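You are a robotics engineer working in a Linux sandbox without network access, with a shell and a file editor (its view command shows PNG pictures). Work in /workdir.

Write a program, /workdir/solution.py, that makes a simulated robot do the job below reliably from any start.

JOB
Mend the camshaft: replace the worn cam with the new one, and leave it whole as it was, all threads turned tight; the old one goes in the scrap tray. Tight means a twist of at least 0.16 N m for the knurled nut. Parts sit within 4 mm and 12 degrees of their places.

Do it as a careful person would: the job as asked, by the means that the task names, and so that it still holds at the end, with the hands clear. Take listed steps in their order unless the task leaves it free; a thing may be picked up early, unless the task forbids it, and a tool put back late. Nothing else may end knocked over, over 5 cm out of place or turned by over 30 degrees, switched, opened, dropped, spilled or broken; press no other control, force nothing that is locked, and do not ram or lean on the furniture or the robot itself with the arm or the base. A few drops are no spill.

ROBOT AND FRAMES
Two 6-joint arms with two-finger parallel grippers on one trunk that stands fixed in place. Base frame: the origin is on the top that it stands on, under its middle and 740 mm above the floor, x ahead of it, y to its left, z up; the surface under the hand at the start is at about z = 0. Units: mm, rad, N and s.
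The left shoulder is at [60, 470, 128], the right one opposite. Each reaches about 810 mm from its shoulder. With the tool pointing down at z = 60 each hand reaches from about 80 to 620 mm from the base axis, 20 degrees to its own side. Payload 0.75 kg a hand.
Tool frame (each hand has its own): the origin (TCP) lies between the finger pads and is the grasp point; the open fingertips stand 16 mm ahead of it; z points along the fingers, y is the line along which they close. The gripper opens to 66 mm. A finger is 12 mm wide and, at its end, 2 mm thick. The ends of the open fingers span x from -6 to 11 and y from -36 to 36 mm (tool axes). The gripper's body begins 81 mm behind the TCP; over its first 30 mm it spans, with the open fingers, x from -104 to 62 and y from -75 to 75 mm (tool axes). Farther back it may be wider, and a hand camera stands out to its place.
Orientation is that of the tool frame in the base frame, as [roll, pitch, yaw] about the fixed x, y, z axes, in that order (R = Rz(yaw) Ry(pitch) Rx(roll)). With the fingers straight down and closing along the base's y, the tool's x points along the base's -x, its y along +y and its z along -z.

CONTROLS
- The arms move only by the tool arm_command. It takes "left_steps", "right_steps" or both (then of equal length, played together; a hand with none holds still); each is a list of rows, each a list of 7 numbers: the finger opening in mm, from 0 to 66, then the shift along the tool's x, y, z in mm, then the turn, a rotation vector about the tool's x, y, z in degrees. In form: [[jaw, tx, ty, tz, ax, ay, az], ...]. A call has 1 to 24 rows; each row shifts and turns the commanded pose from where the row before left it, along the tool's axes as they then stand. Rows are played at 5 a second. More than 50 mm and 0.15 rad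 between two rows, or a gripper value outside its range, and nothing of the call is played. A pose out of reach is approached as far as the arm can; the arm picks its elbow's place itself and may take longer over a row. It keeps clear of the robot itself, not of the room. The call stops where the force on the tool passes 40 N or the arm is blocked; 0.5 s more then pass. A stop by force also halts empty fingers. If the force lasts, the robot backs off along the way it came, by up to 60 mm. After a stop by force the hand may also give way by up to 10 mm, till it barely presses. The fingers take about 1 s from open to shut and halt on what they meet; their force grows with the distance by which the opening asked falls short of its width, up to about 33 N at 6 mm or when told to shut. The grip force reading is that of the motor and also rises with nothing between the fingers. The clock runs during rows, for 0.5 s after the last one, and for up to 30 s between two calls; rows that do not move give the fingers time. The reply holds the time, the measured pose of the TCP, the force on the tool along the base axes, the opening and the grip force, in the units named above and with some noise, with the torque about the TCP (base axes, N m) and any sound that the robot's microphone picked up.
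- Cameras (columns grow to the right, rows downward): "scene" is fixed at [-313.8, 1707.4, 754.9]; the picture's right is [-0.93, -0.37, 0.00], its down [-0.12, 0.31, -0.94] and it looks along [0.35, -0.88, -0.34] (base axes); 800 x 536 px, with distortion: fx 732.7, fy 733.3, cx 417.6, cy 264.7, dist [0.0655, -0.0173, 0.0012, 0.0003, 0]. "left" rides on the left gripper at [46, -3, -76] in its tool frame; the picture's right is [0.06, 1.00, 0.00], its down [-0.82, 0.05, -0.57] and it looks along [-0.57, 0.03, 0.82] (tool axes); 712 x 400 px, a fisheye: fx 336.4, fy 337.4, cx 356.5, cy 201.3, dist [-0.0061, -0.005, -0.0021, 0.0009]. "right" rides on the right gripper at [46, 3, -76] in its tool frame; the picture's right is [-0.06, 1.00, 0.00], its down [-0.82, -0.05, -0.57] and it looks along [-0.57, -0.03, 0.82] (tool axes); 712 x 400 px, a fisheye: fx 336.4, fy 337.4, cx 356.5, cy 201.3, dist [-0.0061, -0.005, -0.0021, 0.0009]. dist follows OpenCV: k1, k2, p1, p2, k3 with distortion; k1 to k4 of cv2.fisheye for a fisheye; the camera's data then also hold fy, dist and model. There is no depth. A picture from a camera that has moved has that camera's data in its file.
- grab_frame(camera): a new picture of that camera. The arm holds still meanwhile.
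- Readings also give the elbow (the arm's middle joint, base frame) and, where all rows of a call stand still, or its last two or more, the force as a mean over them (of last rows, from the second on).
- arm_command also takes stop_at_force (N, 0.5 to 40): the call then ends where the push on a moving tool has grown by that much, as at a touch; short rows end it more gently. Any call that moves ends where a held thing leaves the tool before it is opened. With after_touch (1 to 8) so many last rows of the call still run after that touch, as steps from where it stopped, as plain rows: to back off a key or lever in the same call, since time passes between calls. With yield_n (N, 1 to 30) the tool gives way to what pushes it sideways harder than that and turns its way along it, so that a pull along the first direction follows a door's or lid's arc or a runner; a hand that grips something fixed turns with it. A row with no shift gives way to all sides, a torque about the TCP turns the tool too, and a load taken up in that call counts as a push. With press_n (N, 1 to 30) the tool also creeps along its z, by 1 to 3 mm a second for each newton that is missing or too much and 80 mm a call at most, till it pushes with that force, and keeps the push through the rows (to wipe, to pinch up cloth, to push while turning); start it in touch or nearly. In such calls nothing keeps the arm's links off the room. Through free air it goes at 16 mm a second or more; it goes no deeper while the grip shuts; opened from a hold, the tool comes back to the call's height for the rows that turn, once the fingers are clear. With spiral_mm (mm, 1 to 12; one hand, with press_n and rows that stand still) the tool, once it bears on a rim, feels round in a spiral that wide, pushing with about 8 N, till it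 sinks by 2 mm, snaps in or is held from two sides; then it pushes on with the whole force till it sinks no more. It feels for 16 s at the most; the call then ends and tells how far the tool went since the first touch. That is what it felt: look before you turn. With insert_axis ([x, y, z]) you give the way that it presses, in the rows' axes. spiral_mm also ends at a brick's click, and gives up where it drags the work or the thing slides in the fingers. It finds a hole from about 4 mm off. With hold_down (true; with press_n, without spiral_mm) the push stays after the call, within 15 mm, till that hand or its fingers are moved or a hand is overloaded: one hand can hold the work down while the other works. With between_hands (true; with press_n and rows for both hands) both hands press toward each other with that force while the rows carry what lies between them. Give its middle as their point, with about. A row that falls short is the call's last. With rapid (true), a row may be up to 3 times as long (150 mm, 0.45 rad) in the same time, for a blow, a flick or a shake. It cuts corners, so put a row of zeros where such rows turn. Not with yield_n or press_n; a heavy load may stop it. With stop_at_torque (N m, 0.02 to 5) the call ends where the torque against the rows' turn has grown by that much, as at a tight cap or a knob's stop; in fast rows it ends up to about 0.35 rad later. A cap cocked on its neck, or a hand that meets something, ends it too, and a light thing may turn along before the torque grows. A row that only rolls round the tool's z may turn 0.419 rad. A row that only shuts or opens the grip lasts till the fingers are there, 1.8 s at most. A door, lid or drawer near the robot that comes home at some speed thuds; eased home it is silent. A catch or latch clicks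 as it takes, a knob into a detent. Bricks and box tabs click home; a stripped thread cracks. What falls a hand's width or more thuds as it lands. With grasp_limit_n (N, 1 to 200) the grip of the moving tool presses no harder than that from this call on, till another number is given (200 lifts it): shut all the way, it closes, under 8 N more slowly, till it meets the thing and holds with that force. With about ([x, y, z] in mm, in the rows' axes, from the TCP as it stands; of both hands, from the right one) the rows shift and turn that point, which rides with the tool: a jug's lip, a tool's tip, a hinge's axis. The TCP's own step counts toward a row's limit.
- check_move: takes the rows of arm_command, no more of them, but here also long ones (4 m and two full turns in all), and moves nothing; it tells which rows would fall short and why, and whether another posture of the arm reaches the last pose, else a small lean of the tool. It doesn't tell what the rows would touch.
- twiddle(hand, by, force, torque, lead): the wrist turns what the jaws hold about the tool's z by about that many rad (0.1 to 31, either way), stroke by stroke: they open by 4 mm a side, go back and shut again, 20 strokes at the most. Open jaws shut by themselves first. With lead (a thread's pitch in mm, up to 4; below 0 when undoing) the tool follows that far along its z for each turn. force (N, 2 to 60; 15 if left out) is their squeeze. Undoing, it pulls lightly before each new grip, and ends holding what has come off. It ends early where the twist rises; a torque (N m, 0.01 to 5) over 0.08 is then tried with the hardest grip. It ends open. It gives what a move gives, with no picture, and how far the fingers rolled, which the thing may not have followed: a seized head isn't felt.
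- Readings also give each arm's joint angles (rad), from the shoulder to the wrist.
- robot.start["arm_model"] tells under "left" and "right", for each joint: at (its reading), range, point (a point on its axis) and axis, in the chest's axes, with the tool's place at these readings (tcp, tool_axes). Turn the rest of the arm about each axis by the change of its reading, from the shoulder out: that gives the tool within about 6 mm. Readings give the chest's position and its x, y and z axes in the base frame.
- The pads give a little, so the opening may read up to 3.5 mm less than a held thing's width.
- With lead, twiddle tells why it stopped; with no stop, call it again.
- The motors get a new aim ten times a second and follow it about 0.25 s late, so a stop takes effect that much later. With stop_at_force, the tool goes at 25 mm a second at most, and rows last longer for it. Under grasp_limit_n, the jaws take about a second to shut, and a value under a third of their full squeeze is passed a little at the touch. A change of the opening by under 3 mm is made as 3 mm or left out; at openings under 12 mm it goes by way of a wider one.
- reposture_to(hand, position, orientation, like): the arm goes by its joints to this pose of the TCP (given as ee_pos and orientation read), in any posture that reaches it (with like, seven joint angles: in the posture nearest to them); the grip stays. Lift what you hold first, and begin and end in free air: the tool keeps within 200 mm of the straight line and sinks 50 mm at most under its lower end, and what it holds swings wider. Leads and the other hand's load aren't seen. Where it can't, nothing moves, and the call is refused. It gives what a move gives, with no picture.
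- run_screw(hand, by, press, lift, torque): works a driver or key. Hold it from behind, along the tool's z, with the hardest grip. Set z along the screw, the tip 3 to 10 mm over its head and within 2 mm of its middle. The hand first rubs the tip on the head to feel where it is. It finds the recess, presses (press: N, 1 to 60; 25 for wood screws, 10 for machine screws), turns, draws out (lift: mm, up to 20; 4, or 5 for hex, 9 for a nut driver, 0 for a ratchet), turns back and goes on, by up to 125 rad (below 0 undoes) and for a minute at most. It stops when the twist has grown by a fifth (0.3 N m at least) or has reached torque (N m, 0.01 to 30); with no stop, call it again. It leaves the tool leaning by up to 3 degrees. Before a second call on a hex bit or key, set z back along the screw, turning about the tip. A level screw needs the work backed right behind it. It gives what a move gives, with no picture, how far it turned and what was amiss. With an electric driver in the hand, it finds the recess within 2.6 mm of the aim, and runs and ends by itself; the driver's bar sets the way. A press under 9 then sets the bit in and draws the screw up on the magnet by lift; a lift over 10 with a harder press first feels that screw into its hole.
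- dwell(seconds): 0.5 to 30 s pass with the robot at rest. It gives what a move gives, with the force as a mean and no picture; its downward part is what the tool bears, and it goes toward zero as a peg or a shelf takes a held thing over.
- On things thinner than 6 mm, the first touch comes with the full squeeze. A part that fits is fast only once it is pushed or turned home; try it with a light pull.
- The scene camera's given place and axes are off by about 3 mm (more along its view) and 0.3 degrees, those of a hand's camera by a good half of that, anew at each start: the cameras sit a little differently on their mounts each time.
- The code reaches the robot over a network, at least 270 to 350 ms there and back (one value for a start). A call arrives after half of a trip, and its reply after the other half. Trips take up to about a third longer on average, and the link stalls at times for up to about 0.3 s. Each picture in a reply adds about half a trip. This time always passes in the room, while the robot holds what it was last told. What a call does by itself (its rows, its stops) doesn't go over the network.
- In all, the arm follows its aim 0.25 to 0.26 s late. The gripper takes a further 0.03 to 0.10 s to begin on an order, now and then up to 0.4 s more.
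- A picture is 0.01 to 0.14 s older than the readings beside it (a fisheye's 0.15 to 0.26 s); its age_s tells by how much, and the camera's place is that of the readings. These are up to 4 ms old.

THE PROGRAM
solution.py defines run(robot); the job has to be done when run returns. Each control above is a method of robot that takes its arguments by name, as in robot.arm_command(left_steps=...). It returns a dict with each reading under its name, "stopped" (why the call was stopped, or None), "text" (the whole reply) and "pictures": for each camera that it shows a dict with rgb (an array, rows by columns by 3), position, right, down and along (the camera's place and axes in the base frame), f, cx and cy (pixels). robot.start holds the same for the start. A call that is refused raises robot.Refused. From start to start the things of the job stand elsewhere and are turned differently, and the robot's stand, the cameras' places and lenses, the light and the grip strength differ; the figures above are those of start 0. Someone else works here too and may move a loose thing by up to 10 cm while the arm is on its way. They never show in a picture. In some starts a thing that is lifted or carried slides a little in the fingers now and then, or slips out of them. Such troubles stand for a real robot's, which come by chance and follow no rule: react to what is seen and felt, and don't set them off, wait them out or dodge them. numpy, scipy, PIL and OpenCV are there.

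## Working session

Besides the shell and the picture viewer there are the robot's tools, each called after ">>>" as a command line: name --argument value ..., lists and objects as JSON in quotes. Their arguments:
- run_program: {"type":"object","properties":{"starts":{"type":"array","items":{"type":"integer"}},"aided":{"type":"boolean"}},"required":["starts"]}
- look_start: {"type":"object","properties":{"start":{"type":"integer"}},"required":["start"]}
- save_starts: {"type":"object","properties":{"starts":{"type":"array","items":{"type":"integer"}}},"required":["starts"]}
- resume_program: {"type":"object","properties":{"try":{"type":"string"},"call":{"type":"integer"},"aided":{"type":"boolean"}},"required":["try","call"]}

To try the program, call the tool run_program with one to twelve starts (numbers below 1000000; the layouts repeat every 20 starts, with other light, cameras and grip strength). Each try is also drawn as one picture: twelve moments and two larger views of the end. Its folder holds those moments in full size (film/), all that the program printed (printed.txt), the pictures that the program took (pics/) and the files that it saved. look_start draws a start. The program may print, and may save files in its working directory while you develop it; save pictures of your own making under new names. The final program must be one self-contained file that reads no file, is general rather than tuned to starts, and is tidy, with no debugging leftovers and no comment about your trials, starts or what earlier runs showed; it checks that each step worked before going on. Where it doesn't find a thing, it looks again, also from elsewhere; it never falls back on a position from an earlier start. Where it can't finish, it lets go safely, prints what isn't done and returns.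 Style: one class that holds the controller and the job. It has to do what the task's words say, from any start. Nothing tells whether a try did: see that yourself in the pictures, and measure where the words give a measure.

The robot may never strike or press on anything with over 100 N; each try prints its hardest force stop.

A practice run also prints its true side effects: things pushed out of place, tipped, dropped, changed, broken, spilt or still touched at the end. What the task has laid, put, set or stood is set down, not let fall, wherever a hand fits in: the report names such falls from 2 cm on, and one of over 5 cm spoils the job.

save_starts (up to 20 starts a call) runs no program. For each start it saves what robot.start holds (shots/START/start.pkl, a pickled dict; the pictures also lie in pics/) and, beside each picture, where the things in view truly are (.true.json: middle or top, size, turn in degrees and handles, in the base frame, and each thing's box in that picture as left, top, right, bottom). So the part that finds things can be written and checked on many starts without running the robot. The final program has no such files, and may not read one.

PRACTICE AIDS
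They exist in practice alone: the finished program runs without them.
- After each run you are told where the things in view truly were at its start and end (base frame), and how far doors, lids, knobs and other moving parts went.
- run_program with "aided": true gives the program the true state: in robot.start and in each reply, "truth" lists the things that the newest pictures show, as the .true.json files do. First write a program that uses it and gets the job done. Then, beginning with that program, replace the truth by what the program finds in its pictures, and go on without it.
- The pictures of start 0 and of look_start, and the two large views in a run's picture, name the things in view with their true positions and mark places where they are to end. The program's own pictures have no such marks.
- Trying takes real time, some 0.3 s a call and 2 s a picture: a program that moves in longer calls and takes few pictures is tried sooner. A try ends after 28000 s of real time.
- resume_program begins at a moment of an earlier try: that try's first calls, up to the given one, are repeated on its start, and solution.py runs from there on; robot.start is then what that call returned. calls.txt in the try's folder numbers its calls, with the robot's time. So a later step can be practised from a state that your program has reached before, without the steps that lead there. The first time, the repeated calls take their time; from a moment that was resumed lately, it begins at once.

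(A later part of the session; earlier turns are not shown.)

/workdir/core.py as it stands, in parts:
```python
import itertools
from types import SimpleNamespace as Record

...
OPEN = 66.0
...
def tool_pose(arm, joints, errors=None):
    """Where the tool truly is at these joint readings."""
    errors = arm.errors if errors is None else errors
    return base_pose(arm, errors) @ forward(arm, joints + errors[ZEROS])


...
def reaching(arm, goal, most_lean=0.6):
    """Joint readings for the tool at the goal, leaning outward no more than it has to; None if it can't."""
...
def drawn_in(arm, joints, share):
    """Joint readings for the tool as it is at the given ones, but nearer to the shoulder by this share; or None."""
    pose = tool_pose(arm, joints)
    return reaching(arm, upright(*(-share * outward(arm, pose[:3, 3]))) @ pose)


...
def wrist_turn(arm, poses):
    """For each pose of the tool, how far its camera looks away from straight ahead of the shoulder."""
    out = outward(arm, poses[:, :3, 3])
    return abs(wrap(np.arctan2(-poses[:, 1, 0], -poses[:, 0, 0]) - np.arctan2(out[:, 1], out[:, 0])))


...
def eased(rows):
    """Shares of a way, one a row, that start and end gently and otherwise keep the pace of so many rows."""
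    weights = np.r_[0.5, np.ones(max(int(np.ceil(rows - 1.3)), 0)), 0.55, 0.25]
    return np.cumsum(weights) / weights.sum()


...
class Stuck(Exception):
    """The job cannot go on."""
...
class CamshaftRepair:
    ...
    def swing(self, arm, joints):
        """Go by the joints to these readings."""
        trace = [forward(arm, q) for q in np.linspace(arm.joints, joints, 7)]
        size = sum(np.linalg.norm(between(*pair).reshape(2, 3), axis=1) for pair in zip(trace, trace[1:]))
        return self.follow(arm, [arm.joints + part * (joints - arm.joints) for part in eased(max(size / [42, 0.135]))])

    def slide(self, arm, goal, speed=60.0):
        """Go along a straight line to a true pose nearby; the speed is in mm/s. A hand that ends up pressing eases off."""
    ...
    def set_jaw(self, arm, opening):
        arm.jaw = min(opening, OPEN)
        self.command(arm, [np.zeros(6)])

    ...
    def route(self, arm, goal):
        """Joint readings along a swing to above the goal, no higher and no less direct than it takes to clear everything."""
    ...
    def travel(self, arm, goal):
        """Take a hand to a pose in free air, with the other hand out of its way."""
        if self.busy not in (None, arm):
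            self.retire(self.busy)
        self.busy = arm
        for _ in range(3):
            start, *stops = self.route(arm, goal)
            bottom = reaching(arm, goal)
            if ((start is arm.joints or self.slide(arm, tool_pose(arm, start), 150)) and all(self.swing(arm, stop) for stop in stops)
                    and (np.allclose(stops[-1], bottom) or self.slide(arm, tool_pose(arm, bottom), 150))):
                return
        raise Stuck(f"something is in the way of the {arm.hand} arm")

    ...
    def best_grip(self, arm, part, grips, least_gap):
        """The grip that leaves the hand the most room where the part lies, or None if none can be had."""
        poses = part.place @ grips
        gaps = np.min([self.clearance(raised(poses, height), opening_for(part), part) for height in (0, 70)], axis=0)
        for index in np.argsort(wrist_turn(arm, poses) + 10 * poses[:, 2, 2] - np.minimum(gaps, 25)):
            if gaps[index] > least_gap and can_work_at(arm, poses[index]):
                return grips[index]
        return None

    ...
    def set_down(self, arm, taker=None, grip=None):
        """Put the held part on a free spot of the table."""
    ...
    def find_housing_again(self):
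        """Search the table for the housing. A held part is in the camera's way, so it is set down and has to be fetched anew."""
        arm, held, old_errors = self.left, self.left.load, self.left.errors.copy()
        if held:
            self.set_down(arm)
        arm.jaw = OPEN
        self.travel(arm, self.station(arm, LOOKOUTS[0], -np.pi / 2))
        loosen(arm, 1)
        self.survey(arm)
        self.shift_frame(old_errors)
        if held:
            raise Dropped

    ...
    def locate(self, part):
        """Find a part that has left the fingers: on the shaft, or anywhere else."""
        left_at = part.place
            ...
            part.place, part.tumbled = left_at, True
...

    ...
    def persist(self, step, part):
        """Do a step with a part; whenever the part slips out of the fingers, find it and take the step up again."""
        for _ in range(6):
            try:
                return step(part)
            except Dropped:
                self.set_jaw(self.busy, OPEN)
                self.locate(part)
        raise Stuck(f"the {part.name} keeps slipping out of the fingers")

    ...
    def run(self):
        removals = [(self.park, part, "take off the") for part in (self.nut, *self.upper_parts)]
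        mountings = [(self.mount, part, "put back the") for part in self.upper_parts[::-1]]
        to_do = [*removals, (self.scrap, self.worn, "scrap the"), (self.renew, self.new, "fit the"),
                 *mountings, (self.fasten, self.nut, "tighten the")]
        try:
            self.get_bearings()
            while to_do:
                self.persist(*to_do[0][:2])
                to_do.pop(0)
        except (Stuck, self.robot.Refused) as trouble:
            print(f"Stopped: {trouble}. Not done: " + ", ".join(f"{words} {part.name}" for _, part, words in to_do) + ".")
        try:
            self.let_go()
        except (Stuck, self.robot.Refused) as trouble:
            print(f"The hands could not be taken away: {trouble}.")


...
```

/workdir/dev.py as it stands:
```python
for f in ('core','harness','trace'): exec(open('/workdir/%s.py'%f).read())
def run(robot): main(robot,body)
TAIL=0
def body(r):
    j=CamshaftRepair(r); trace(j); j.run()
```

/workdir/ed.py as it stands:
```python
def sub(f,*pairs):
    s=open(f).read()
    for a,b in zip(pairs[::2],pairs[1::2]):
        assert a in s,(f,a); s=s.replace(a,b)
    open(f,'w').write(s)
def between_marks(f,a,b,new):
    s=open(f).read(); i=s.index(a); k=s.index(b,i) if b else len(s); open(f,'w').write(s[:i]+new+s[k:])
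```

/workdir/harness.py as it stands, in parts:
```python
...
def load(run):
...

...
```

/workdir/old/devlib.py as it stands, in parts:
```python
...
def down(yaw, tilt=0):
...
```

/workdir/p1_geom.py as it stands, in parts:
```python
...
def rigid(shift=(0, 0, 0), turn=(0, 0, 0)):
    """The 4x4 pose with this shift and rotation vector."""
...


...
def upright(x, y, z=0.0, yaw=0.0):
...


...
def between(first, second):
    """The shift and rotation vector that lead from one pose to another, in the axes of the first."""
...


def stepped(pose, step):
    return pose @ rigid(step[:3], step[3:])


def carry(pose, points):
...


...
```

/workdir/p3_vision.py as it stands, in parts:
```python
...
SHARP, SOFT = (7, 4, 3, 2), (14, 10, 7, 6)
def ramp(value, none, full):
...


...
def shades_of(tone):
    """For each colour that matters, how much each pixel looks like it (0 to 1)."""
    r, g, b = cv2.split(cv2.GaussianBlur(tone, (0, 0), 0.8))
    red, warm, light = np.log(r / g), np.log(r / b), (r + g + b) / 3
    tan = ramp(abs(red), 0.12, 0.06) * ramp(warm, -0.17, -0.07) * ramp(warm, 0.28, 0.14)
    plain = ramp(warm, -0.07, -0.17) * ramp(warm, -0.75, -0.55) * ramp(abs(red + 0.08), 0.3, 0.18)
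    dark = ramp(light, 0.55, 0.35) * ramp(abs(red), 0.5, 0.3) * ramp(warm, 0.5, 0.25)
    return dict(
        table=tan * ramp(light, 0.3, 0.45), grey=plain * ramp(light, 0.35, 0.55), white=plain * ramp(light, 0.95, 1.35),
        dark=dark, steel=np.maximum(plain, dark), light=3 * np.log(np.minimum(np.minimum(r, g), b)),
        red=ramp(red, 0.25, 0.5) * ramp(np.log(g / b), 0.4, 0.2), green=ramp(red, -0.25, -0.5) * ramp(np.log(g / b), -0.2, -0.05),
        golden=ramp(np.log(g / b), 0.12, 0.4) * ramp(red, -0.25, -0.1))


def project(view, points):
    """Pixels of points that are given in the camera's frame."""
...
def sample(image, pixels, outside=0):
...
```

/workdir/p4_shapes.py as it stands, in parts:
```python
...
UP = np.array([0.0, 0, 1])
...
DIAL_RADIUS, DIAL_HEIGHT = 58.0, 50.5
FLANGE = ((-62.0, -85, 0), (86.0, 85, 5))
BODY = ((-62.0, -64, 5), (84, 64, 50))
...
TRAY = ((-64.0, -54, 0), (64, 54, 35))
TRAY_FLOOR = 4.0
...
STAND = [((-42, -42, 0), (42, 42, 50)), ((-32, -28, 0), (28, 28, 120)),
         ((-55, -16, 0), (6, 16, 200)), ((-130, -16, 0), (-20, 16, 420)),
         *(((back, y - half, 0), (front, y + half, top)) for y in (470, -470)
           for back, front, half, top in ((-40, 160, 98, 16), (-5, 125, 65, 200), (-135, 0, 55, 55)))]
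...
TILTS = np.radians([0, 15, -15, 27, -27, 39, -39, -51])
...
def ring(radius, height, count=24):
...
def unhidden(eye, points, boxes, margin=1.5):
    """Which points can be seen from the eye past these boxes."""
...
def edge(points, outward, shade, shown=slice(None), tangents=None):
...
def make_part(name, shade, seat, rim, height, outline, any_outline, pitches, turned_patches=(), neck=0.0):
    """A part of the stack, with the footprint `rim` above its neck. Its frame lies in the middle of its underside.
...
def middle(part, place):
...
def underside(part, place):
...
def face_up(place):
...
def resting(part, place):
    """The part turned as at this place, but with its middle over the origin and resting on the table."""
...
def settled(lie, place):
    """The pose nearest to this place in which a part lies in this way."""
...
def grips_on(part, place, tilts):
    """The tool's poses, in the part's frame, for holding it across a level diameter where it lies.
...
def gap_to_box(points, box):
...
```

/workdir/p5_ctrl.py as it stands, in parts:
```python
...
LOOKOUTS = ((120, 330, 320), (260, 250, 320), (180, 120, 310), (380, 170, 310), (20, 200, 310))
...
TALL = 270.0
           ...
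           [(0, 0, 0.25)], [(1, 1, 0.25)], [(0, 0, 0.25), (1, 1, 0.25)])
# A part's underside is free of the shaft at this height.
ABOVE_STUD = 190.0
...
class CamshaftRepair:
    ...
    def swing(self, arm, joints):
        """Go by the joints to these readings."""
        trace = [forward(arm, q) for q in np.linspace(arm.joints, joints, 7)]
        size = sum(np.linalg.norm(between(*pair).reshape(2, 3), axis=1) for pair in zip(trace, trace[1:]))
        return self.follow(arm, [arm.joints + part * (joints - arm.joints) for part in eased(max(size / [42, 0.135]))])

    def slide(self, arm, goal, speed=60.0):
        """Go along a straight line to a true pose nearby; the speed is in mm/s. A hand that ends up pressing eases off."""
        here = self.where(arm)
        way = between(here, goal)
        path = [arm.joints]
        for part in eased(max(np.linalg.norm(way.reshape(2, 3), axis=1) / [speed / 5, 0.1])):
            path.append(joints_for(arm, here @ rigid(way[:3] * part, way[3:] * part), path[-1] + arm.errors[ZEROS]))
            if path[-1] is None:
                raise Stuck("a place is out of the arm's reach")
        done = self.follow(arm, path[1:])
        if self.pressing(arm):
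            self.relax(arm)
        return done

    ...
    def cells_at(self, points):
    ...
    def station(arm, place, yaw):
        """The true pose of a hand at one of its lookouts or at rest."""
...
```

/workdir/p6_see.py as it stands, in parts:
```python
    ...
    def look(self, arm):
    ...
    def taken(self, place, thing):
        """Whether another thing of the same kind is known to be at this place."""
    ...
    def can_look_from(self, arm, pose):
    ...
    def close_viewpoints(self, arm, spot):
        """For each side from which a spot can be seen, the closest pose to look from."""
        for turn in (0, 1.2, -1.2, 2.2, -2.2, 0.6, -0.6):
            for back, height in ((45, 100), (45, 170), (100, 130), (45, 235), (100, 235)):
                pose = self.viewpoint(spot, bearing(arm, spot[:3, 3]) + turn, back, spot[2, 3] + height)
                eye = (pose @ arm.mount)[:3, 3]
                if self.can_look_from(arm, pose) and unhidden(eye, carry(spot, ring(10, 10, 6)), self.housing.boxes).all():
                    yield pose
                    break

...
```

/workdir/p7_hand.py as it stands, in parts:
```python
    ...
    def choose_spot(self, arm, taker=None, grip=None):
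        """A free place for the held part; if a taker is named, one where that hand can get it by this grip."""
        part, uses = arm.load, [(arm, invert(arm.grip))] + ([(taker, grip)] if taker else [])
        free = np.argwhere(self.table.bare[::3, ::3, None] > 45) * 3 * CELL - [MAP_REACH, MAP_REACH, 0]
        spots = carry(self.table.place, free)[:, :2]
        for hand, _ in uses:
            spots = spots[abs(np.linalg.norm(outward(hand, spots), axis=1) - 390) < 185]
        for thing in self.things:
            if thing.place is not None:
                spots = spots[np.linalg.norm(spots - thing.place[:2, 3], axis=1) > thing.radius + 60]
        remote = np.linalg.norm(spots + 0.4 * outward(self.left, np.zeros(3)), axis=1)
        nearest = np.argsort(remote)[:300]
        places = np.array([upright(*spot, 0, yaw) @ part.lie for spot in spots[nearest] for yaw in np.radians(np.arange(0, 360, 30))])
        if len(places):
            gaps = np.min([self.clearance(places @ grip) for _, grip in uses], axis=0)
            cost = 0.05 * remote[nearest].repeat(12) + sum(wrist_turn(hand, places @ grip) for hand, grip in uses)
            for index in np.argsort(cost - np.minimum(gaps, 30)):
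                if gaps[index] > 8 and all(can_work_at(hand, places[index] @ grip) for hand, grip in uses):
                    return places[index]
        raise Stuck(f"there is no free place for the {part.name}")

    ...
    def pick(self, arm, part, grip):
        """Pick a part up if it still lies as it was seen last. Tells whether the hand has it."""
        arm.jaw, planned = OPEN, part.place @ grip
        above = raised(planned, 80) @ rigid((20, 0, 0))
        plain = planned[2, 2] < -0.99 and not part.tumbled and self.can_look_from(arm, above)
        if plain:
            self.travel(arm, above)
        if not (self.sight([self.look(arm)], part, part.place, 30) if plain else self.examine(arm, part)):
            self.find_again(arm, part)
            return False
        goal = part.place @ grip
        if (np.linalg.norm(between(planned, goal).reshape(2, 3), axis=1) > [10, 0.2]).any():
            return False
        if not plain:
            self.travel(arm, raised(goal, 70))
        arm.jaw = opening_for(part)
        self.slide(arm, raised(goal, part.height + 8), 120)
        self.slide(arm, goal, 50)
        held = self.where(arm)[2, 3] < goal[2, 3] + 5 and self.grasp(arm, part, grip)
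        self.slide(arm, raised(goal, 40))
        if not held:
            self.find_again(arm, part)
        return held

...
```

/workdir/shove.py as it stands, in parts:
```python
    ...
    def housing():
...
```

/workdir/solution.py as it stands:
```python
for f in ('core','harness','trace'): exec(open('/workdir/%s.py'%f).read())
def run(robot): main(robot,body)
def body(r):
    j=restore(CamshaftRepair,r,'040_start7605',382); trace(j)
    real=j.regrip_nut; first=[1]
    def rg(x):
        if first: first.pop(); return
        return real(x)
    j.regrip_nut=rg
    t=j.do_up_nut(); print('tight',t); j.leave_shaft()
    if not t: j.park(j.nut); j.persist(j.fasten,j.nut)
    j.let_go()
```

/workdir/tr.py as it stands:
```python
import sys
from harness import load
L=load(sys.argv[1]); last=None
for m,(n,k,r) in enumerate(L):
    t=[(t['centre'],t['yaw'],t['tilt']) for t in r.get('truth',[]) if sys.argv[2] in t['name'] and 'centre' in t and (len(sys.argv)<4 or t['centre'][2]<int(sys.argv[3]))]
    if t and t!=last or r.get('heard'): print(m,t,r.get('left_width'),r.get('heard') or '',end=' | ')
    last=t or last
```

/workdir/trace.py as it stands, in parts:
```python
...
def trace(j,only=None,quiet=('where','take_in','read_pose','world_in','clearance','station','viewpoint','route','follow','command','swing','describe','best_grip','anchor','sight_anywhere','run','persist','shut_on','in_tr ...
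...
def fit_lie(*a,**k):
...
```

```bash
cd /workdir; head -50 runs/044_start7605/out.txt | cut -c1-150; python3 tr.py 040_start7605 "scrap tray"
```

```text
#1 659s do_up_nut 
#1   roll -2.8 -> True q6 -2.79 T 0.03 (-0 3 191.7 132)
#2 663s   holds_free_nut (-0 4 184.5 92)
tight False
#2 663s leave_shaft 
#2   slide left (-0 3 206.0 132) 100 -> True [-1.2 -0.4  0.5][0.  0.  0.4] F[-4 11 -5]
#3 664s park nut
#3 664s fasten nut
#3 664s   mount nut
#3 664s     put_on nut
#3 664s       face_shaft (2 0 205.5 0)
#3         travel left (2 0 205.5 0) -> None [-0.7  1.  -0.6][-0.2  0.2 -0.1]
#6           sight_load view -> None [ 2.8 -0.1 22. ][-0.2  0.8  0.2] fit 60 0.65 [-0.3 -0.1 -1.5][ 0.2  0.8 -0.2]
#6         sight_housing view -> True  fit 86 0.91 [-0.1 -0.   0.2][-0. -0.  0.]
#6       move_load left (0 0 164.0 0) 175.4 -> -2.4 [-2.2  0.9 -2.4][ 0.1  0.5 -0.1] F[ 2 -6  0]
#8         move_load left (0 0 164.0 0) 161.4 25 -> 7.9 [-2.   0.9  7.9][-0.5 -0.1 -0.2] F[  3 -10   9]
#8       thread_on (0 0 164.0 0) 171.4 -> False q6 1.21 T 0.04 (-1 2 189.5 1)
#11       move_load left (0 0 164.0 0) 190.0 50 -> 0.5 [-0.4  0.7  0.5][-0.3  0.1  0. ] F[-5 12 -6]
#12 688s       face_shaft (2 0 207.0 0)
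#12         travel left (2 0 207.0 0) -> None [1.4 0.6 1. ][-0.1  0.1 -0.1]
#14           sight_load view -> None [-0.5 -0.1 22.4][  0.1 -10.7   1.6] fit 48 0.52 [ 3.3  0.  -0.4][ -0.1 -10.7  -1.3]
#14         sight_housing view -> True  fit 86 0.91 [0.1 0.1 0.2][-0. -0. -0.]
#14       move_load left (0 0 164.0 0) 175.4 -> 0.3 [0.9 0.4 0.3][ 0.2 -0.3  0. ] F[-6 12 -6]
#15         move_load left (0 0 164.0 0) 161.4 25 -> -0.4 [ 1.6 -0.2 -0.4][-0.1 -0.1  0.2] F[-1  0 -3]
#15       thread_on (0 0 164.0 0) 171.4 -> True q6 1.18 T -0.02 (5 -0 183.0 2)
#17       release left -> None 
#19 697s       leave_shaft 
#19         slide left (5 -0 206.0 2) 100 -> True [-0.6 -0.5 -0.3][ 0.1 -0.2  0.2] F[-5 11 -6]
#20 699s     locate nut
#20 699s       sight_on_shaft nut
#20 699s         face_shaft (-25 0 210.0 0)
#20           travel left (-25 0 210.0 0) -> None [ 0.7 -0.9  0.6][-0.   0.3 -0. ]
#22           sight_housing view -> True  fit 124 0.85 [0.1 0.1 0.1][-0.  0. -0.]
#22         sight views nut (0 0 164.0 0) 0 -> True  fit 65 0.71 [ 1.6 -0.2 -2.4][0.1 0.3 0. ](2 -0 161.6 0)
#22 700s   reach_down_shaft nut
#22 700s     face_shaft (-22 0 220.5 0)
#22       travel left (-22 0 220.5 0) -> None [-1.  -0.2 -0.7][0.1 0.1 0. ]
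#24       sight_housing view -> True  fit 121 0.83 [-0.1 -0.   0. ][-0. -0.  0.]
#24     slide left (2 0 210.5 0) -> True [-1.1 -1.4 -0.1][ 0.2 -0.1  0.2] F[-4 10 -3]
#25     slide left (2 0 198.5 0) 100 -> True [-0.2  0.3 -1.2][0.2 0.1 0.1] F[ 2 -7  2]
#27     slide left (2 0 184.5 0) 40 -> True [-0.2 -0.1 -0.3][0.2 0.1 0. ] F[ 1 -2  2]
#29 710s   do_up_nut 
#29     regrip_nut 2.8 -> None 
#35     roll -2.8 -> True q6 -2.79 T 0.01 (-1 2 183.5 132)
#36 723s     holds_free_nut (0 3 184.5 92)
#36     regrip_nut 2.8 -> None 
#41     roll -2.8 -> True q6 -2.79 T 0.03 (-2 2 183.1 132)
#42 736s     holds_free_nut (0 3 184.4 91)
#42     regrip_nut 2.8 -> None 
#47     roll -2.8 -> True q6 -2.79 T 0.05 (-1 2 181.3 132)
0 [([366.0, -218.0, 18.0], -122.0, 0)] 66.0  | 384 [([371.0, -222.0, 18.0], -125.0, 0)] 47.9 thud | 385 [([373.0, -224.0, 18.0], -126.0, 0)] 47.9  | 432 [([372.0, -226.0, 18.0], -125.0, 0)] 0.0  | 433 [([372.0, -227.0, 18.0], -125.0, 0)] 0.0  | 
```

```bash
cd /workdir; mkdir -p old/c6; cp p[0-9]_*.py old/c6/; python3 - <<'E'
from ed import *
sub('p9_job.py','''        for _ in range(6):
            try:
                return step(part)
            except Dropped:
                self.set_jaw(self.busy, OPEN)
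                self.locate(part)
''','''        for slips in range(6):
            with suppress(Dropped):
                if slips:
                    self.set_jaw(self.busy, OPEN)
                    self.locate(part)
                return step(part)
''','''            try:
                self.set_down(arm)
            except Dropped:
                pass
''','''            with suppress(Dropped):
                self.set_down(arm)
''','''        except (Stuck, self.robot.Refused) as trouble:
            print(f"Stopped''','''        except Exception as trouble:  # Whatever it is, the hands still have to let go safely.
            print(f"Stopped''')
sub('p1_geom.py','''import itertools
from types''','''"""Replace the worn cam of a camshaft.

The left hand undoes the nut, parks the parts that lie above the worn cam, and stacks them again over the new one.
The right hand takes the worn cam to the scrap tray. The arms' readings are too rough for such work, so each arm
keeps estimating its own errors from what its camera sees of the housing. Lengths are in mm, angles in rad.
"""
import itertools
from contextlib import suppress
from types''')
sub('p5_ctrl.py','''        self.busy = arm
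        for _ in range(3):
            start, *stops = self.route(arm, goal)
            bottom = reaching(arm, goal)
            if ((start is arm.joints or self.slide(arm, tool_pose(arm, start), 150)) and all(self.swing(arm, stop) for stop in stops)
                    and''','''        self.busy, bottom = arm, reaching(arm, goal)
        if bottom is None:
            raise Stuck("a place is out of the arm's reach")
        for _ in range(3):
            start, *stops = self.route(arm, goal)
            if ((start is arm.joints or self.slide(arm, tool_pose(arm, start), 150))
                    and all(self.swing(arm, stop) for stop in stops)
                    and''')
sub('p7_hand.py','''        """The grip that leaves the hand the most room where the part lies, or None if none can be had."""''',
'''        """The first of the grips unless another leaves the hand clearly more room where the part lies; or None."""''',
'''        for index in np.argsort(wrist_turn(arm, poses) + 10 * poses[:, 2, 2] - np.minimum(gaps, 25)):
''','''        cost = wrist_turn(arm, poses) + 10 * poses[:, 2, 2] - np.minimum(gaps, 25)
        cost[:1] -= 4
        for index in np.argsort(cost):
''')
E
python3 build.py; awk 'length>120{n++} length>125{m++} length>130{print FILENAME": "FNR": "length} END{print n,m}' p[0-9]_*.py
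cat > lint.py <<'E'
import ast,re,collections,sys
src=open('core.py').read(); tree=ast.parse(src)
words=collections.Counter(re.findall(r'[A-Za-z_]\w*',re.sub(r'""".*?"""|#.*','',src,flags=re.S if 0 else 0)))
for n in ast.walk(tree):
    if isinstance(n,ast.FunctionDef):
        if words[n.name]<2: print('unused def',n.name)
        stores={x.id for x in ast.walk(n) if isinstance(x,ast.Name) and isinstance(x.ctx,ast.Store)}|{a.arg for a in n.args.args}
        loads={x.id for x in ast.walk(n) if isinstance(x,ast.Name) and isinstance(x.ctx,ast.Load)}
        for s in stores-loads-{'_','self'}: print('unused local',n.name,s)
for n in tree.body:
    if isinstance(n,ast.Assign):
        for x in ast.walk(n.targets[0]):
            if isinstance(x,ast.Name) and words[x.id]<2: print('unused const',x.id)
attrs=collections.Counter(x.attr for x in ast.walk(tree) if isinstance(x,ast.Attribute) and isinstance(x.ctx,ast.Load))
for n in ast.walk(tree):
    if isinstance(n,ast.Call) and getattr(n.func,'id','')=='Record':
        for k in n.keywords:
            if k.arg and not attrs[k.arg]: print('unused field',k.arg,n.lineno)
for n in ast.walk(tree):
    if isinstance(n,ast.FunctionDef):
        for a,d in zip(n.args.args[::-1],n.args.defaults[::-1]): print('default',n.name,a.arg,end='; ')
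E
python3 lint.py
```

```text
p3_vision.py: 233: 136
p4_shapes.py: 279: 133
p5_ctrl.py: 176: 132
p6_see.py: 91: 132
p6_see.py: 155: 134
p7_hand.py: 59: 134
43 15
unused local tray_patches eye
unused local finger_outline eye
unused def __init__
unused field colour 493
default rigid turn; default rigid shift; default upright yaw; default upright z; default forward jacobian; default base_pose errors; default tool_pose errors; default camera_pose errors; default joints_for near; default reaching most_lean; default expect joints; default calibrate joints; default sample outside; default cover margin; default shifts turns; default guesses count; default fit_edges reaches; default fit_edges step; default fit_thing starts; default ring count; default rectangle spacing; default rectangle margin; default unhidden margin; default edge tangents; default edge shown; default make_part neck; default make_part turned_patches; default slide speed; default gaps but; default clearance but; default clearance width; default viewpoint aside; default survey yaw; default choose_spot grip; default choose_spot taker; default move_load speed; default set_down grip; default set_down taker; default roll sink; default roll pace; 
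```

```bash
cd /workdir; awk 'length>120{print FILENAME": "FNR": "length": "$0}' p[0-9]_*.py; grep -n "colour\|\.good\|\.share" trace.py
```

```text
p3_vision.py: 34: 130:         red=ramp(red, 0.25, 0.5) * ramp(np.log(g / b), 0.4, 0.2), green=ramp(red, -0.25, -0.5) * ramp(np.log(g / b), -0.2, -0.05),
p3_vision.py: 173: 121:             shown = (sample(view.clear, pixels + 3 * normals) > 0.99) & (sample(view.clear, pixels - 3 * normals) > 0.99)
p3_vision.py: 174: 122:             moves = [((project(view, carry(stepped(pose, step + nudge), points)) - pixels) * normals).sum(1) / nudge.sum()
p3_vision.py: 188: 123:     knowledge = knowledge[:6, :6] - knowledge[:6, 6:] @ np.linalg.solve((knowledge + stiffness)[6:, 6:], knowledge[6:, :6])
p3_vision.py: 190: 130:     return Record(pose=stepped(pose, step), step=step, knowledge=knowledge, good=good, sought=sought, share=good / max(sought, 1))
p3_vision.py: 214: 122:     points, tangents, outward = map(np.vstack, zip(*[edge[:3] for edge in part.any_outline(eye) if edge[3] == part.kind]))
p3_vision.py: 221: 123:     """Fit a part that lies in a certain way near a spot to several views. `worlds` are the spot's frame in each camera."""
p3_vision.py: 233: 136:     return Record(place=settled(lie, stepped(place, np.mean([fit.step for fit in fits], axis=0))), lie=lie, colour=best[0] / len(views),
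p4_shapes.py: 119: 122:     return Record(name="camshaft unit", kind="unit", outline=housing_outline, patches=housing_patches, radius=DIAL_RADIUS,
p4_shapes.py: 164: 121:     part = Record(name=name, kind=shade, radius=radius, neck=neck, height=height, seat=seat, place=seat, outline=outline,
p4_shapes.py: 166: 123:                   rim=rim, hull=np.vstack([rim + neck * UP, rim + height * UP, ring(12, 0)]), lie=np.eye(4), tumbled=False,
p4_shapes.py: 217: 126:     cam = make_part(name, shade, seat, corners, 11, outline, any_outline, (0, 90, 180), [(lobe, shade, 1), (mark, shade, -1)])
p4_shapes.py: 259: 124:             frame[2, 3] = underside(part, place) + part.neck * face_up(place) + 1.5 + 5 * (np.cos(tilt) + abs(np.sin(tilt)))
p4_shapes.py: 279: 133:     ends = [resting(part, rigid(turn=tool[:3, 1] * (limit - np.arcsin(tool[2, 0]))) @ place) for limit in (TILTS.min(), TILTS.max())]
p4_shapes.py: 307: 121:                                 (far + back * [-0.18, 0, -1], [-1, -1, 0]), (outer + back * [0.17, 0.5, -1], [1, 0, 0])):
p5_ctrl.py: 88: 123:         """Make the commanded pose, from which all rows count, a known one. Where that is refused, the hand first rises."""
p5_ctrl.py: 131: 124:             for parts in range(int(max(np.linalg.norm(between(aim, goal).reshape(2, 3), axis=1) / [48, 0.145])) + 1, 0, -1):
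p5_ctrl.py: 149: 123:         """Go along a straight line to a true pose nearby; the speed is in mm/s. A hand that ends up pressing eases off."""
p5_ctrl.py: 176: 132:         return max(high[2] * (gap_to_box(place[:3, 3] * [1, 1, 0] + low[2] * UP, (low, high)) == 0) for low, high in (FLANGE, BODY))
p5_ctrl.py: 181: 122:         gaps = [np.hypot(sample(self.table.room, self.cells_at(points)[..., ::-1]), np.maximum(points[..., 2] - TALL, 0))]
p5_ctrl.py: 196: 125:         """Joint readings along a swing to above the goal, no higher and no less direct than it takes to clear everything."""
p5_ctrl.py: 204: 121:             vias = [drawn_in(arm, first + ([way] * 5 + [turn]) * (last - first), inward) for way, turn, inward in detour]
p5_ctrl.py: 208: 122:             path = np.array([tool_pose(arm, joints) for leg in zip(stops, stops[1:]) for joints in np.linspace(*leg, 25)])
p6_see.py: 28: 130:         """Learn from the housing where the hand truly is. Tells whether it was seen; past a held part, a little of it will do."""
p6_see.py: 36: 122:         """Search views for the housing, with nothing known but perhaps its yaw. Tells whether two of them agree on it."""
p6_see.py: 91: 132:         fits = [fit_lie(views, worlds, part, lie, spot) for spot in spots for lie in (part.lies if part.tumbled else part.lies[:1])]
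p6_see.py: 93: 122:                 if fit.sure and not self.taken(fit.place, part) and self.gaps(middle(part, fit.place)[None], part)[0] > 0]
p6_see.py: 116: 123:                 if self.can_look_from(arm, pose) and unhidden(eye, carry(spot, ring(10, 10, 6)), self.housing.boxes).all():
p6_see.py: 155: 134:         """Note how far each spot lies from anything but bare table, and from anything large ahead of the robot, which may be tall."""
p6_see.py: 166: 129:         known = [(self.housing, FLANGE), (self.tray, TRAY), (self.new, self.new.boxes[0]), *((self.stand, box) for box in STAND)]
p7_hand.py: 17: 121:         looks += [(arm, self.station(arm, lookout, yaw)) for yaw in (-1.2, -2.6) for arm in arms for lookout in LOOKOUTS]
p7_hand.py: 59: 134:         places = np.array([upright(*spot, 0, yaw) @ part.lie for spot in spots[nearest] for yaw in np.radians(np.arange(0, 360, 30))])
p7_hand.py: 150: 123:         options += [(hand, grips_on(part, part.place, tilts), False) for tilts in (TILTS[:1], TILTS[1:]) for hand in hands]
p7_hand.py: 158: 128:         """Get a loose part into a hand by one of these grips. If it lies badly for that, it is shifted or tipped over first."""
p7_hand.py: 178: 127:             places = np.array([upright(*self.tray.place[:2, 3], TRAY_FLOOR, yaw) for yaw in np.radians(np.arange(0, 360, 10))])
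p8_shaft.py: 4: 129:         """Search the table for the housing. A held part is in the camera's way, so it is set down and has to be fetched anew."""
p8_shaft.py: 17: 122:         """Take the left hand to a pose over the shaft and make sure of the housing's place from there. Gives the view."""
p8_shaft.py: 20: 121:             for shift, leeway in (((0, 0, 0), 0.04), ((25, 0, -20), 0.2), ((40, 130, -60), 0.5), ((40, -130, -60), 0.5)):
p8_shaft.py: 49: 125:         """Look for a part on its seat or caught on the shaft's shoulder, and note how it sits. Tells whether it was seen."""
p8_shaft.py: 120: 123:         """Turn the left hand, by so much a row, till the wrist has this reading: if shut, about the middle of its pads."""
p8_shaft.py: 151: 125:         """Whether the gripped nut has come up with the hand since an earlier pose: then it is off its thread, and a load."""
p8_shaft.py: 184: 127:         """Run the nut down its thread till it proves tight under two grips in a row. Tells whether it got all the way down."""
p9_job.py: 97: 122:             print(f"Stopped: {trouble}. Not done: " + ", ".join(f"{words} {part.name}" for _, part, words in to_do) + ".")
32:                if name.startswith('sight') and FITS: x+=' fit %d %.2f %s'%(FITS[-1].good,FITS[-1].share,fmt(FITS[-1].step)); FITS.clear()
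33:                if name=='make_out': x=' '.join('%d/%.2f/%.2f'%(f.score,f.share,f.colour) for f in LIES[-5:])+(' at %s axis %s'%(middle(a[1],a[1].place),a[1].place[:3,2]) if r else ''); LIES.clear()
44:    f=_fe(*a,**k); FITS.append(f); FITS.sort(key=lambda f:(f.sure,f.good)); return f
```

```bash
cd /workdir; python3 - <<'E'
from ed import *
sub('p3_vision.py',
'''        red=ramp(red, 0.25, 0.5) * ramp(np.log(g / b), 0.4, 0.2), green=ramp(red, -0.25, -0.5) * ramp(np.log(g / b), -0.2, -0.05),
        golden=ramp(np.log(g / b), 0.12, 0.4) * ramp(red, -0.25, -0.1))''',
'''        red=ramp(red, 0.25, 0.5) * ramp(yellow, 0.4, 0.2), green=ramp(red, -0.25, -0.5) * ramp(yellow, -0.2, -0.05),
        golden=ramp(yellow, 0.12, 0.4) * ramp(red, -0.25, -0.1))''',
'''    red, warm, light = np.log(r / g), np.log(r / b), (r + g + b) / 3''','''    red, yellow, warm, light = np.log(r / g), np.log(g / b), np.log(r / b), (r + g + b) / 3''',
'''            shown = (sample(view.clear, pixels + 3 * normals) > 0.99) & (sample(view.clear, pixels - 3 * normals) > 0.99)
            moves = [((project(view, carry(stepped(pose, step + nudge), points)) - pixels) * normals).sum(1) / nudge.sum()
                     for nudge in nudges]
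''','''            shown = np.minimum(*(sample(view.clear, pixels + side * normals) for side in (3, -3))) > 0.99
            moves = [((project(view, carry(stepped(pose, step + nudge), points)) - pixels) * normals).sum(1)
                     / nudge.sum() for nudge in nudges]
''',
'''    knowledge = knowledge[:6, :6] - knowledge[:6, 6:] @ np.linalg.solve((knowledge + stiffness)[6:, 6:], knowledge[6:, :6])
''','''    lost_to_blur = knowledge[:6, 6:] @ np.linalg.solve((knowledge + stiffness)[6:, 6:], knowledge[6:, :6])
''',
'''    return Record(pose=stepped(pose, step), step=step, knowledge=knowledge, good=good, sought=sought, share=good / max(sought, 1))''',
'''    return Record(pose=stepped(pose, step), step=step, knowledge=knowledge[:6, :6] - lost_to_blur,
                  good=good, sought=sought, share=good / max(sought, 1))''',
'''    points, tangents, outward = map(np.vstack, zip(*[edge[:3] for edge in part.any_outline(eye) if edge[3] == part.kind]))
''','''    outer_edges = [geometry for *geometry, shade in part.any_outline(eye) if shade == part.kind]
    points, tangents, outward = map(np.vstack, zip(*outer_edges))
''',
'''"""Fit a part that lies in a certain way near a spot to several views. `worlds` are the spot's frame in each camera."""''',
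'''"""Fit a part that lies in a certain way near a spot to several views. `worlds` give the spot's frame in each."""''',
'''    return Record(place=settled(lie, stepped(place, np.mean([fit.step for fit in fits], axis=0))), lie=lie, colour=best[0] / len(views),
                  score=good - 0.7 * (sought - good) + 100 * best[0], good=good, share=good / max(sought, 1),
''','''    return Record(place=settled(lie, stepped(place, np.mean([fit.step for fit in fits], axis=0))), lie=lie,
                  score=good - 0.7 * (sought - good) + 100 * best[0],
''')
sub('p4_shapes.py',
'''    return Record(name="camshaft unit", kind="unit", outline=housing_outline, patches=housing_patches, radius=DIAL_RADIUS,
                  turns=np.radians(np.arange(-60, 61, 6)), reaches=SHARP, least_edges=45, place=np.eye(4),
                  boxes=''','''    return Record(name="camshaft unit", kind="unit", outline=housing_outline, patches=housing_patches,
                  radius=DIAL_RADIUS, turns=np.radians(np.arange(-60, 61, 6)), reaches=SHARP, least_edges=45,
                  place=np.eye(4), boxes=''',
'''    part = Record(name=name, kind=shade, radius=radius, neck=neck, height=height, seat=seat, place=seat, outline=outline,
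                  any_outline=any_outline, patches=patches, reaches=SHARP, least_edges=25, lobed=bool(turned_patches),
                  rim=rim, hull=np.vstack([rim + neck * UP, rim + height * UP, ring(12, 0)]), lie=np.eye(4), tumbled=False,
                  boxes=[((-radius, -radius, 0), (rim[:, 0].max(), radius, height))])''',
'''    part = Record(name=name, kind=shade, radius=radius, neck=neck, height=height, lobed=bool(turned_patches), rim=rim,
                  hull=np.vstack([rim + neck * UP, rim + height * UP, ring(12, 0)]),
                  boxes=[((-radius, -radius, 0), (rim[:, 0].max(), radius, height))],
                  outline=outline, any_outline=any_outline, patches=patches, reaches=SHARP, least_edges=25,
                  seat=seat, place=seat, lie=np.eye(4), tumbled=False)''',
'''    cam = make_part(name, shade, seat, corners, 11, outline, any_outline, (0, 90, 180), [(lobe, shade, 1), (mark, shade, -1)])''',
'''    turned_patches = [(lobe, shade, 1), (mark, shade, -1)]
    cam = make_part(name, shade, seat, corners, 11, outline, any_outline, (0, 90, 180), turned_patches)''',
'''            frame[2, 3] = underside(part, place) + part.neck * face_up(place) + 1.5 + 5 * (np.cos(tilt) + abs(np.sin(tilt)))''',
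'''            tips_above_rim = 1.5 + 5 * (np.cos(tilt) + abs(np.sin(tilt)))
            frame[2, 3] = underside(part, place) + part.neck * face_up(place) + tips_above_rim''',
'''    ends = [resting(part, rigid(turn=tool[:3, 1] * (limit - np.arcsin(tool[2, 0]))) @ place) for limit in (TILTS.min(), TILTS.max())]''',
'''    ends = [resting(part, rigid(turn=tool[:3, 1] * (limit - np.arcsin(tool[2, 0]))) @ place)
            for limit in (TILTS.min(), TILTS.max())]''',
'''                                (far + back * [-0.18, 0, -1], [-1, -1, 0]), (outer + back * [0.17, 0.5, -1], [1, 0, 0])):''',
'''                                (far + back * [-0.18, 0, -1], [-1, -1, 0]),
                                (outer + back * [0.17, 0.5, -1], [1, 0, 0])):''')
sub('p5_ctrl.py',
'''"""Make the commanded pose, from which all rows count, a known one. Where that is refused, the hand first rises."""''',
'''"""Make the commanded pose, from which all rows count, a known one. If that is refused, the hand first rises."""''',
'''            for parts in range(int(max(np.linalg.norm(between(aim, goal).reshape(2, 3), axis=1) / [48, 0.145])) + 1, 0, -1):
''','''            for parts in range(int(max(apart(aim, goal) / [48, 0.145])) + 1, 0, -1):
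''',
'''        size = sum(np.linalg.norm(between(*pair).reshape(2, 3), axis=1) for pair in zip(trace, trace[1:]))''',
'''        size = sum(apart(*pair) for pair in zip(trace, trace[1:]))''',
'''        for part in eased(max(np.linalg.norm(way.reshape(2, 3), axis=1) / [speed / 5, 0.1])):''',
'''        for part in eased(max(apart(here, goal) / [speed / 5, 0.1])):''',
'''"""Go along a straight line to a true pose nearby; the speed is in mm/s. A hand that ends up pressing eases off."""''',
'''"""Go straight to a true pose nearby; the speed is in mm/s. A hand that ends up pressing eases off."""''',
'''        return max(high[2] * (gap_to_box(place[:3, 3] * [1, 1, 0] + low[2] * UP, (low, high)) == 0) for low, high in (FLANGE, BODY))''',
'''        return max(high[2] * (gap_to_box(place[:3, 3] * [1, 1, 0] + low[2] * UP, (low, high)) == 0)
                   for low, high in (FLANGE, BODY))''',
'''        gaps = [np.hypot(sample(self.table.room, self.cells_at(points)[..., ::-1]), np.maximum(points[..., 2] - TALL, 0))]''',
'''        room = sample(self.table.room, self.cells_at(points)[..., ::-1])
        gaps = [np.hypot(room, np.maximum(points[..., 2] - TALL, 0))]''',
'''"""Joint readings along a swing to above the goal, no higher and no less direct than it takes to clear everything."""''',
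'''"""Joint readings along a swing to above the goal, as low and as direct as will clear everything."""''',
'''            vias = [drawn_in(arm, first + ([way] * 5 + [turn]) * (last - first), inward) for way, turn, inward in detour]''',
'''            vias = [drawn_in(arm, first + ([way] * 5 + [turn]) * (last - first), share) for way, turn, share in detour]''',
'''            path = np.array([tool_pose(arm, joints) for leg in zip(stops, stops[1:]) for joints in np.linspace(*leg, 25)])''',
'''            postures = np.vstack([np.linspace(*leg, 25) for leg in zip(stops, stops[1:])])
            path = np.array([tool_pose(arm, joints) for joints in postures])''')
sub('p1_geom.py','''def stepped(pose, step):''','''def apart(first, second):
    """The distance and the angle between two poses."""
    return np.linalg.norm(between(first, second).reshape(2, 3), axis=1)


def stepped(pose, step):''')
sub('p6_see.py',
'''"""Learn from the housing where the hand truly is. Tells whether it was seen; past a held part, a little of it will do."""''',
'''"""Learn from the housing where the hand truly is. Tells whether it was seen; past a load, a little will do."""''',
'''"""Search views for the housing, with nothing known but perhaps its yaw. Tells whether two of them agree on it."""''',
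'''"""Search views for the housing, with nothing known but perhaps its yaw. Tells whether two views agree on it."""''',
'''        fits = [fit_lie(views, worlds, part, lie, spot) for spot in spots for lie in (part.lies if part.tumbled else part.lies[:1])]
        fits = [fit for fit in fits
                if fit.sure and not self.taken(fit.place, part) and self.gaps(middle(part, fit.place)[None], part)[0] > 0]
''','''        lies = part.lies if part.tumbled else part.lies[:1]
        fits = [fit_lie(views, worlds, part, lie, spot) for spot in spots for lie in lies]
        fits = [fit for fit in fits if fit.sure and not self.taken(fit.place, part)
                and self.gaps(middle(part, fit.place)[None], part)[0] > 0]
''',
'''                eye = (pose @ arm.mount)[:3, 3]
                if self.can_look_from(arm, pose) and unhidden(eye, carry(spot, ring(10, 10, 6)), self.housing.boxes).all():
''','''                in_view = unhidden((pose @ arm.mount)[:3, 3], carry(spot, ring(10, 10, 6)), self.housing.boxes)
                if in_view.all() and self.can_look_from(arm, pose):
''',
'''"""Note how far each spot lies from anything but bare table, and from anything large ahead of the robot, which may be tall."""''',
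'''"""Note how far each spot lies from all but bare table, and from large things ahead, which may be tall."""''',
'''        known = [(self.housing, FLANGE), (self.tray, TRAY), (self.new, self.new.boxes[0]), *((self.stand, box) for box in STAND)]
        for thing, box in known:
''','''        known = [(self.housing, FLANGE), (self.tray, TRAY), (self.new, self.new.boxes[0])]
        for thing, box in known + [(self.stand, box) for box in STAND]:
''')
sub('p7_hand.py',
'''        looks += [(arm, self.station(arm, lookout, yaw)) for yaw in (-1.2, -2.6) for arm in arms for lookout in LOOKOUTS]''',
'''        looks += [(arm, self.station(arm, spot, yaw)) for yaw in (-1.2, -2.6) for arm in arms for spot in LOOKOUTS]''',
'''        nearest = np.argsort(remote)[:300]
        places = np.array([upright(*spot, 0, yaw) @ part.lie for spot in spots[nearest] for yaw in np.radians(np.arange(0, 360, 30))])
''','''        nearest, yaws = np.argsort(remote)[:300], np.radians(np.arange(0, 360, 30))
        places = np.array([upright(*spot, 0, yaw) @ part.lie for spot in spots[nearest] for yaw in yaws])
''','''remote[nearest].repeat(12) + sum(wrist_turn(hand, places @ grip) for hand, grip in uses)
''','''remote[nearest].repeat(len(yaws))
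            cost += sum(wrist_turn(hand, places @ grip) for hand, grip in uses)
''',
'''        options += [(hand, grips_on(part, part.place, tilts), False) for tilts in (TILTS[:1], TILTS[1:]) for hand in hands]''',
'''        options += [(hand, grips_on(part, part.place, tilts), False)
                    for tilts in (TILTS[:1], TILTS[1:]) for hand in hands]''',
'''"""Get a loose part into a hand by one of these grips. If it lies badly for that, it is shifted or tipped over first."""''',
'''"""Get a loose part into a hand by one of these grips. If it lies badly, it is shifted or tipped over first."""''',
'''            places = np.array([upright(*self.tray.place[:2, 3], TRAY_FLOOR, yaw) for yaw in np.radians(np.arange(0, 360, 10))])''',
'''            places = np.array([upright(*self.tray.place[:2, 3], TRAY_FLOOR, yaw)
                               for yaw in np.radians(np.arange(0, 360, 10))])''',
'''        if (np.linalg.norm(between(planned, goal).reshape(2, 3), axis=1) > [10, 0.2]).any():''','''        if (apart(planned, goal) > [10, 0.2]).any():''')
sub('p8_shaft.py',
'''"""Search the table for the housing. A held part is in the camera's way, so it is set down and has to be fetched anew."""''',
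'''"""Search the table for the housing. A held part is in the camera's way: it is set down, to be fetched anew."""''',
'''"""Take the left hand to a pose over the shaft and make sure of the housing's place from there. Gives the view."""''',
'''"""Take the left hand to a pose over the shaft and make sure of the housing's place. Gives the view."""''',
'''            for shift, leeway in (((0, 0, 0), 0.04), ((25, 0, -20), 0.2), ((40, 130, -60), 0.5), ((40, -130, -60), 0.5)):''',
'''            for shift, leeway in GLANCES:''',
'''"""Look for a part on its seat or caught on the shaft's shoulder, and note how it sits. Tells whether it was seen."""''',
'''"""Look for a part on its seat or caught on the shaft's shoulder, and note how it sits. Tells if it was seen."""''',
'''"""Turn the left hand, by so much a row, till the wrist has this reading: if shut, about the middle of its pads."""''',
'''"""Turn the left hand, so much a row, till the wrist has this reading: if shut, about the middle of its pads."""''',
'''"""Whether the gripped nut has come up with the hand since an earlier pose: then it is off its thread, and a load."""''',
'''"""Whether the gripped nut has come up with the hand since an earlier pose, and so is off its thread."""''',
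'''"""Run the nut down its thread till it proves tight under two grips in a row. Tells whether it got all the way down."""''',
'''"""Run the nut down till it proves tight under two grips in a row. Tells whether it got all the way down."""''')
sub('p5_ctrl.py','''# A part's underside is free''','''# Shifts of a hand that looks for the housing, each with how much the housing may have moved if it comes to that look.
GLANCES = (((0, 0, 0), 0.04), ((25, 0, -20), 0.2), ((40, 130, -60), 0.5), ((40, -130, -60), 0.5))
# A part's underside is free''')
sub('p9_job.py','''            print(f"Stopped: {trouble}. Not done: " + ", ".join(f"{words} {part.name}" for _, part, words in to_do) + ".")''',
'''            not_done = ", ".join(f"{words} {part.name}" for _, part, words in to_do)
            print(f"Stopped: {trouble}. Not done: {not_done}.")''')
sub('trace.py',"'%d/%.2f/%.2f'%(f.score,f.share,f.colour)","'%d'%f.score")
E
python3 build.py; awk 'length>120{print FILENAME": "FNR": "length": "$0}' p[0-9]_*.py; python3 lint.py | grep unused; cat rep.py
```

```text
unused local tray_patches eye
unused local finger_outline eye
unused def __init__
import sys,pickle
from harness import load
L=load(sys.argv[1])
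for i in range(int(sys.argv[2]),int(sys.argv[3])+1):
    n,k,r=L[i]
    k={a:(('%d rows '%len(b))+str([round(x,1) for x in b[0]]) if a.endswith('steps') else b) for a,b in k.items()}
    print('#',i,n,str(k)[:150]); 
    t=r.get('text','')
    print('   ',' | '.join(l for l in t.split('\n') if not l.startswith(('right','chest','left_elbow','left_orient','left joints allow')))[:int(sys.argv[4]) if len(sys.argv)>4 else 500])
```

```bash
cd /workdir; cat > t26.py <<'E'
import numpy as np,sys,time
from harness import load
src=open('core.py').read().replace('cost[:1] -= 4','pass'); G={}; exec(src,G)
L=load(sys.argv[1])
class R:
    class Refused(Exception): pass
    start=L[0][2]; i=0; worst=0
    def __getattr__(s,name):
        def call(**kw):
            s.i+=1; n,k,r=L[s.i]
            assert n==name and set(k)==set(kw),(s.i,n,name)
            for a in k:
                if a.endswith('steps'): s.worst=max(s.worst,abs(np.array(k[a])-np.array(kw[a])).max())
            return r
        return call
r=R(); t=time.time(); G['run'](r); print(r.i,len(L)-1,r.worst,time.time()-t)
E
python3 t26.py 040_start7400 & python3 t26.py 040_start7314; wait
```

```text
411 411 0 21.7081880569458
474 474 0 24.57828974723816
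```

```bash
cd /workdir; cp dev.py solution.py; cat > chk.py <<'E'
import sys,pickle,glob,re,numpy as np
for d in sorted(sum([glob.glob('runs/%s_*/log.pkl'%a) for a in sys.argv[1:]],[])):
    L=pickle.load(open(d,'rb')); run=d.split('/')[1]; txt=open(d.replace('log.pkl','out.txt')).read()
    heard=[(i,r['heard']) for i,(n,k,r) in enumerate(L) if r.get('heard')]
    stops=[(i,str(r['stopped'])[:25]) for i,(n,k,r) in enumerate(L) if r.get('stopped') and not k.get('stop_at_torque') and not k.get('spiral_mm')]
    last={}
    for n,k,r in L:
        for t in r.get('truth',[]):
            if 'centre' in t and 'spacer' not in t['name']: last[t['name']]=t
    sp=next(([(t['centre'][2],t['yaw']) for t in r['truth'] if 'spacer' in t['name'] and t['centre'][2]>110] for n,k,r in L[::-1] if sum('spacer' in t['name'] and t['centre'][2]>110 for t in r.get('truth',[]))==2),None)
    T=[round(r['left_torque'][2],2) for n,k,r in L[-16:] if r.get('left_torque',[0,0,0])[2]>0.3]
    cnt={w:len(re.findall(w,txt)) for w in ('DROPPED','find_again','find_housing_again','feel_on_shaft','examine')}
    print(run,len(L),'spiral',sum('spiral_mm' in k for n,k,r in L),{k:v for k,v in cnt.items() if v},heard or '',stops or '',sp,'T',T)
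E
python3 chk.py 040
```

```text
040_start5514 438 spiral 1 {}   [(118.0, -60.0), (139.0, -90.0)] T [0.39, 0.35]
040_start6214 441 spiral 0 {'find_again': 1, 'examine': 2}   [(117.0, -60.0), (138.0, -90.0)] T [0.32, 0.35]
040_start7314 475 spiral 0 {'DROPPED': 2, 'examine': 1}  [(160, 'stopped in row 5 (left ha'), (276, 'stopped in row 5 (left ha')] [(117.0, -95.0), (138.0, -91.0)] T [0.32, 0.33]
040_start7400 412 spiral 0 {}   [(117.0, -91.0), (138.0, -97.0)] T [0.31, 0.34]
040_start7502 427 spiral 1 {'find_again': 1, 'feel_on_shaft': 1, 'examine': 2}   [(117.0, -91.0), (138.0, -120.0)] T [0.31, 0.36, 0.36]
040_start7605 560 spiral 1 {'feel_on_shaft': 1, 'examine': 2} [(384, 'thud')]  [(118.0, -66.0), (139.0, -91.0)] T [0.37, 0.34]
040_start7706 426 spiral 0 {'DROPPED': 1, 'find_again': 1, 'examine': 1}  [(174, 'stopped in row 7 (left ha')] [(117.0, -90.0), (138.0, -89.0)] T [0.32, 0.34]
040_start7807 459 spiral 0 {'find_again': 1, 'examine': 3}   [(117.0, -89.0), (138.0, -61.0)] T [0.33, 0.31, 0.35]
040_start7910 411 spiral 0 {}   [(117.0, -90.0), (138.0, -60.0)] T [0.35, 0.52]
040_start8011 408 spiral 1 {'find_again': 1, 'examine': 2}   [(117.0, -91.0), (138.0, -90.0)] T [0.31, 0.35, 0.36]
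040_start8117 435 spiral 1 {'find_again': 1, 'examine': 2}   [(118.0, -90.0), (139.0, -77.0)] T [0.37, 0.35]
040_start8219 418 spiral 1 {}   [(118.0, -90.0), (139.0, -90.0)] T [0.35, 0.34]
```

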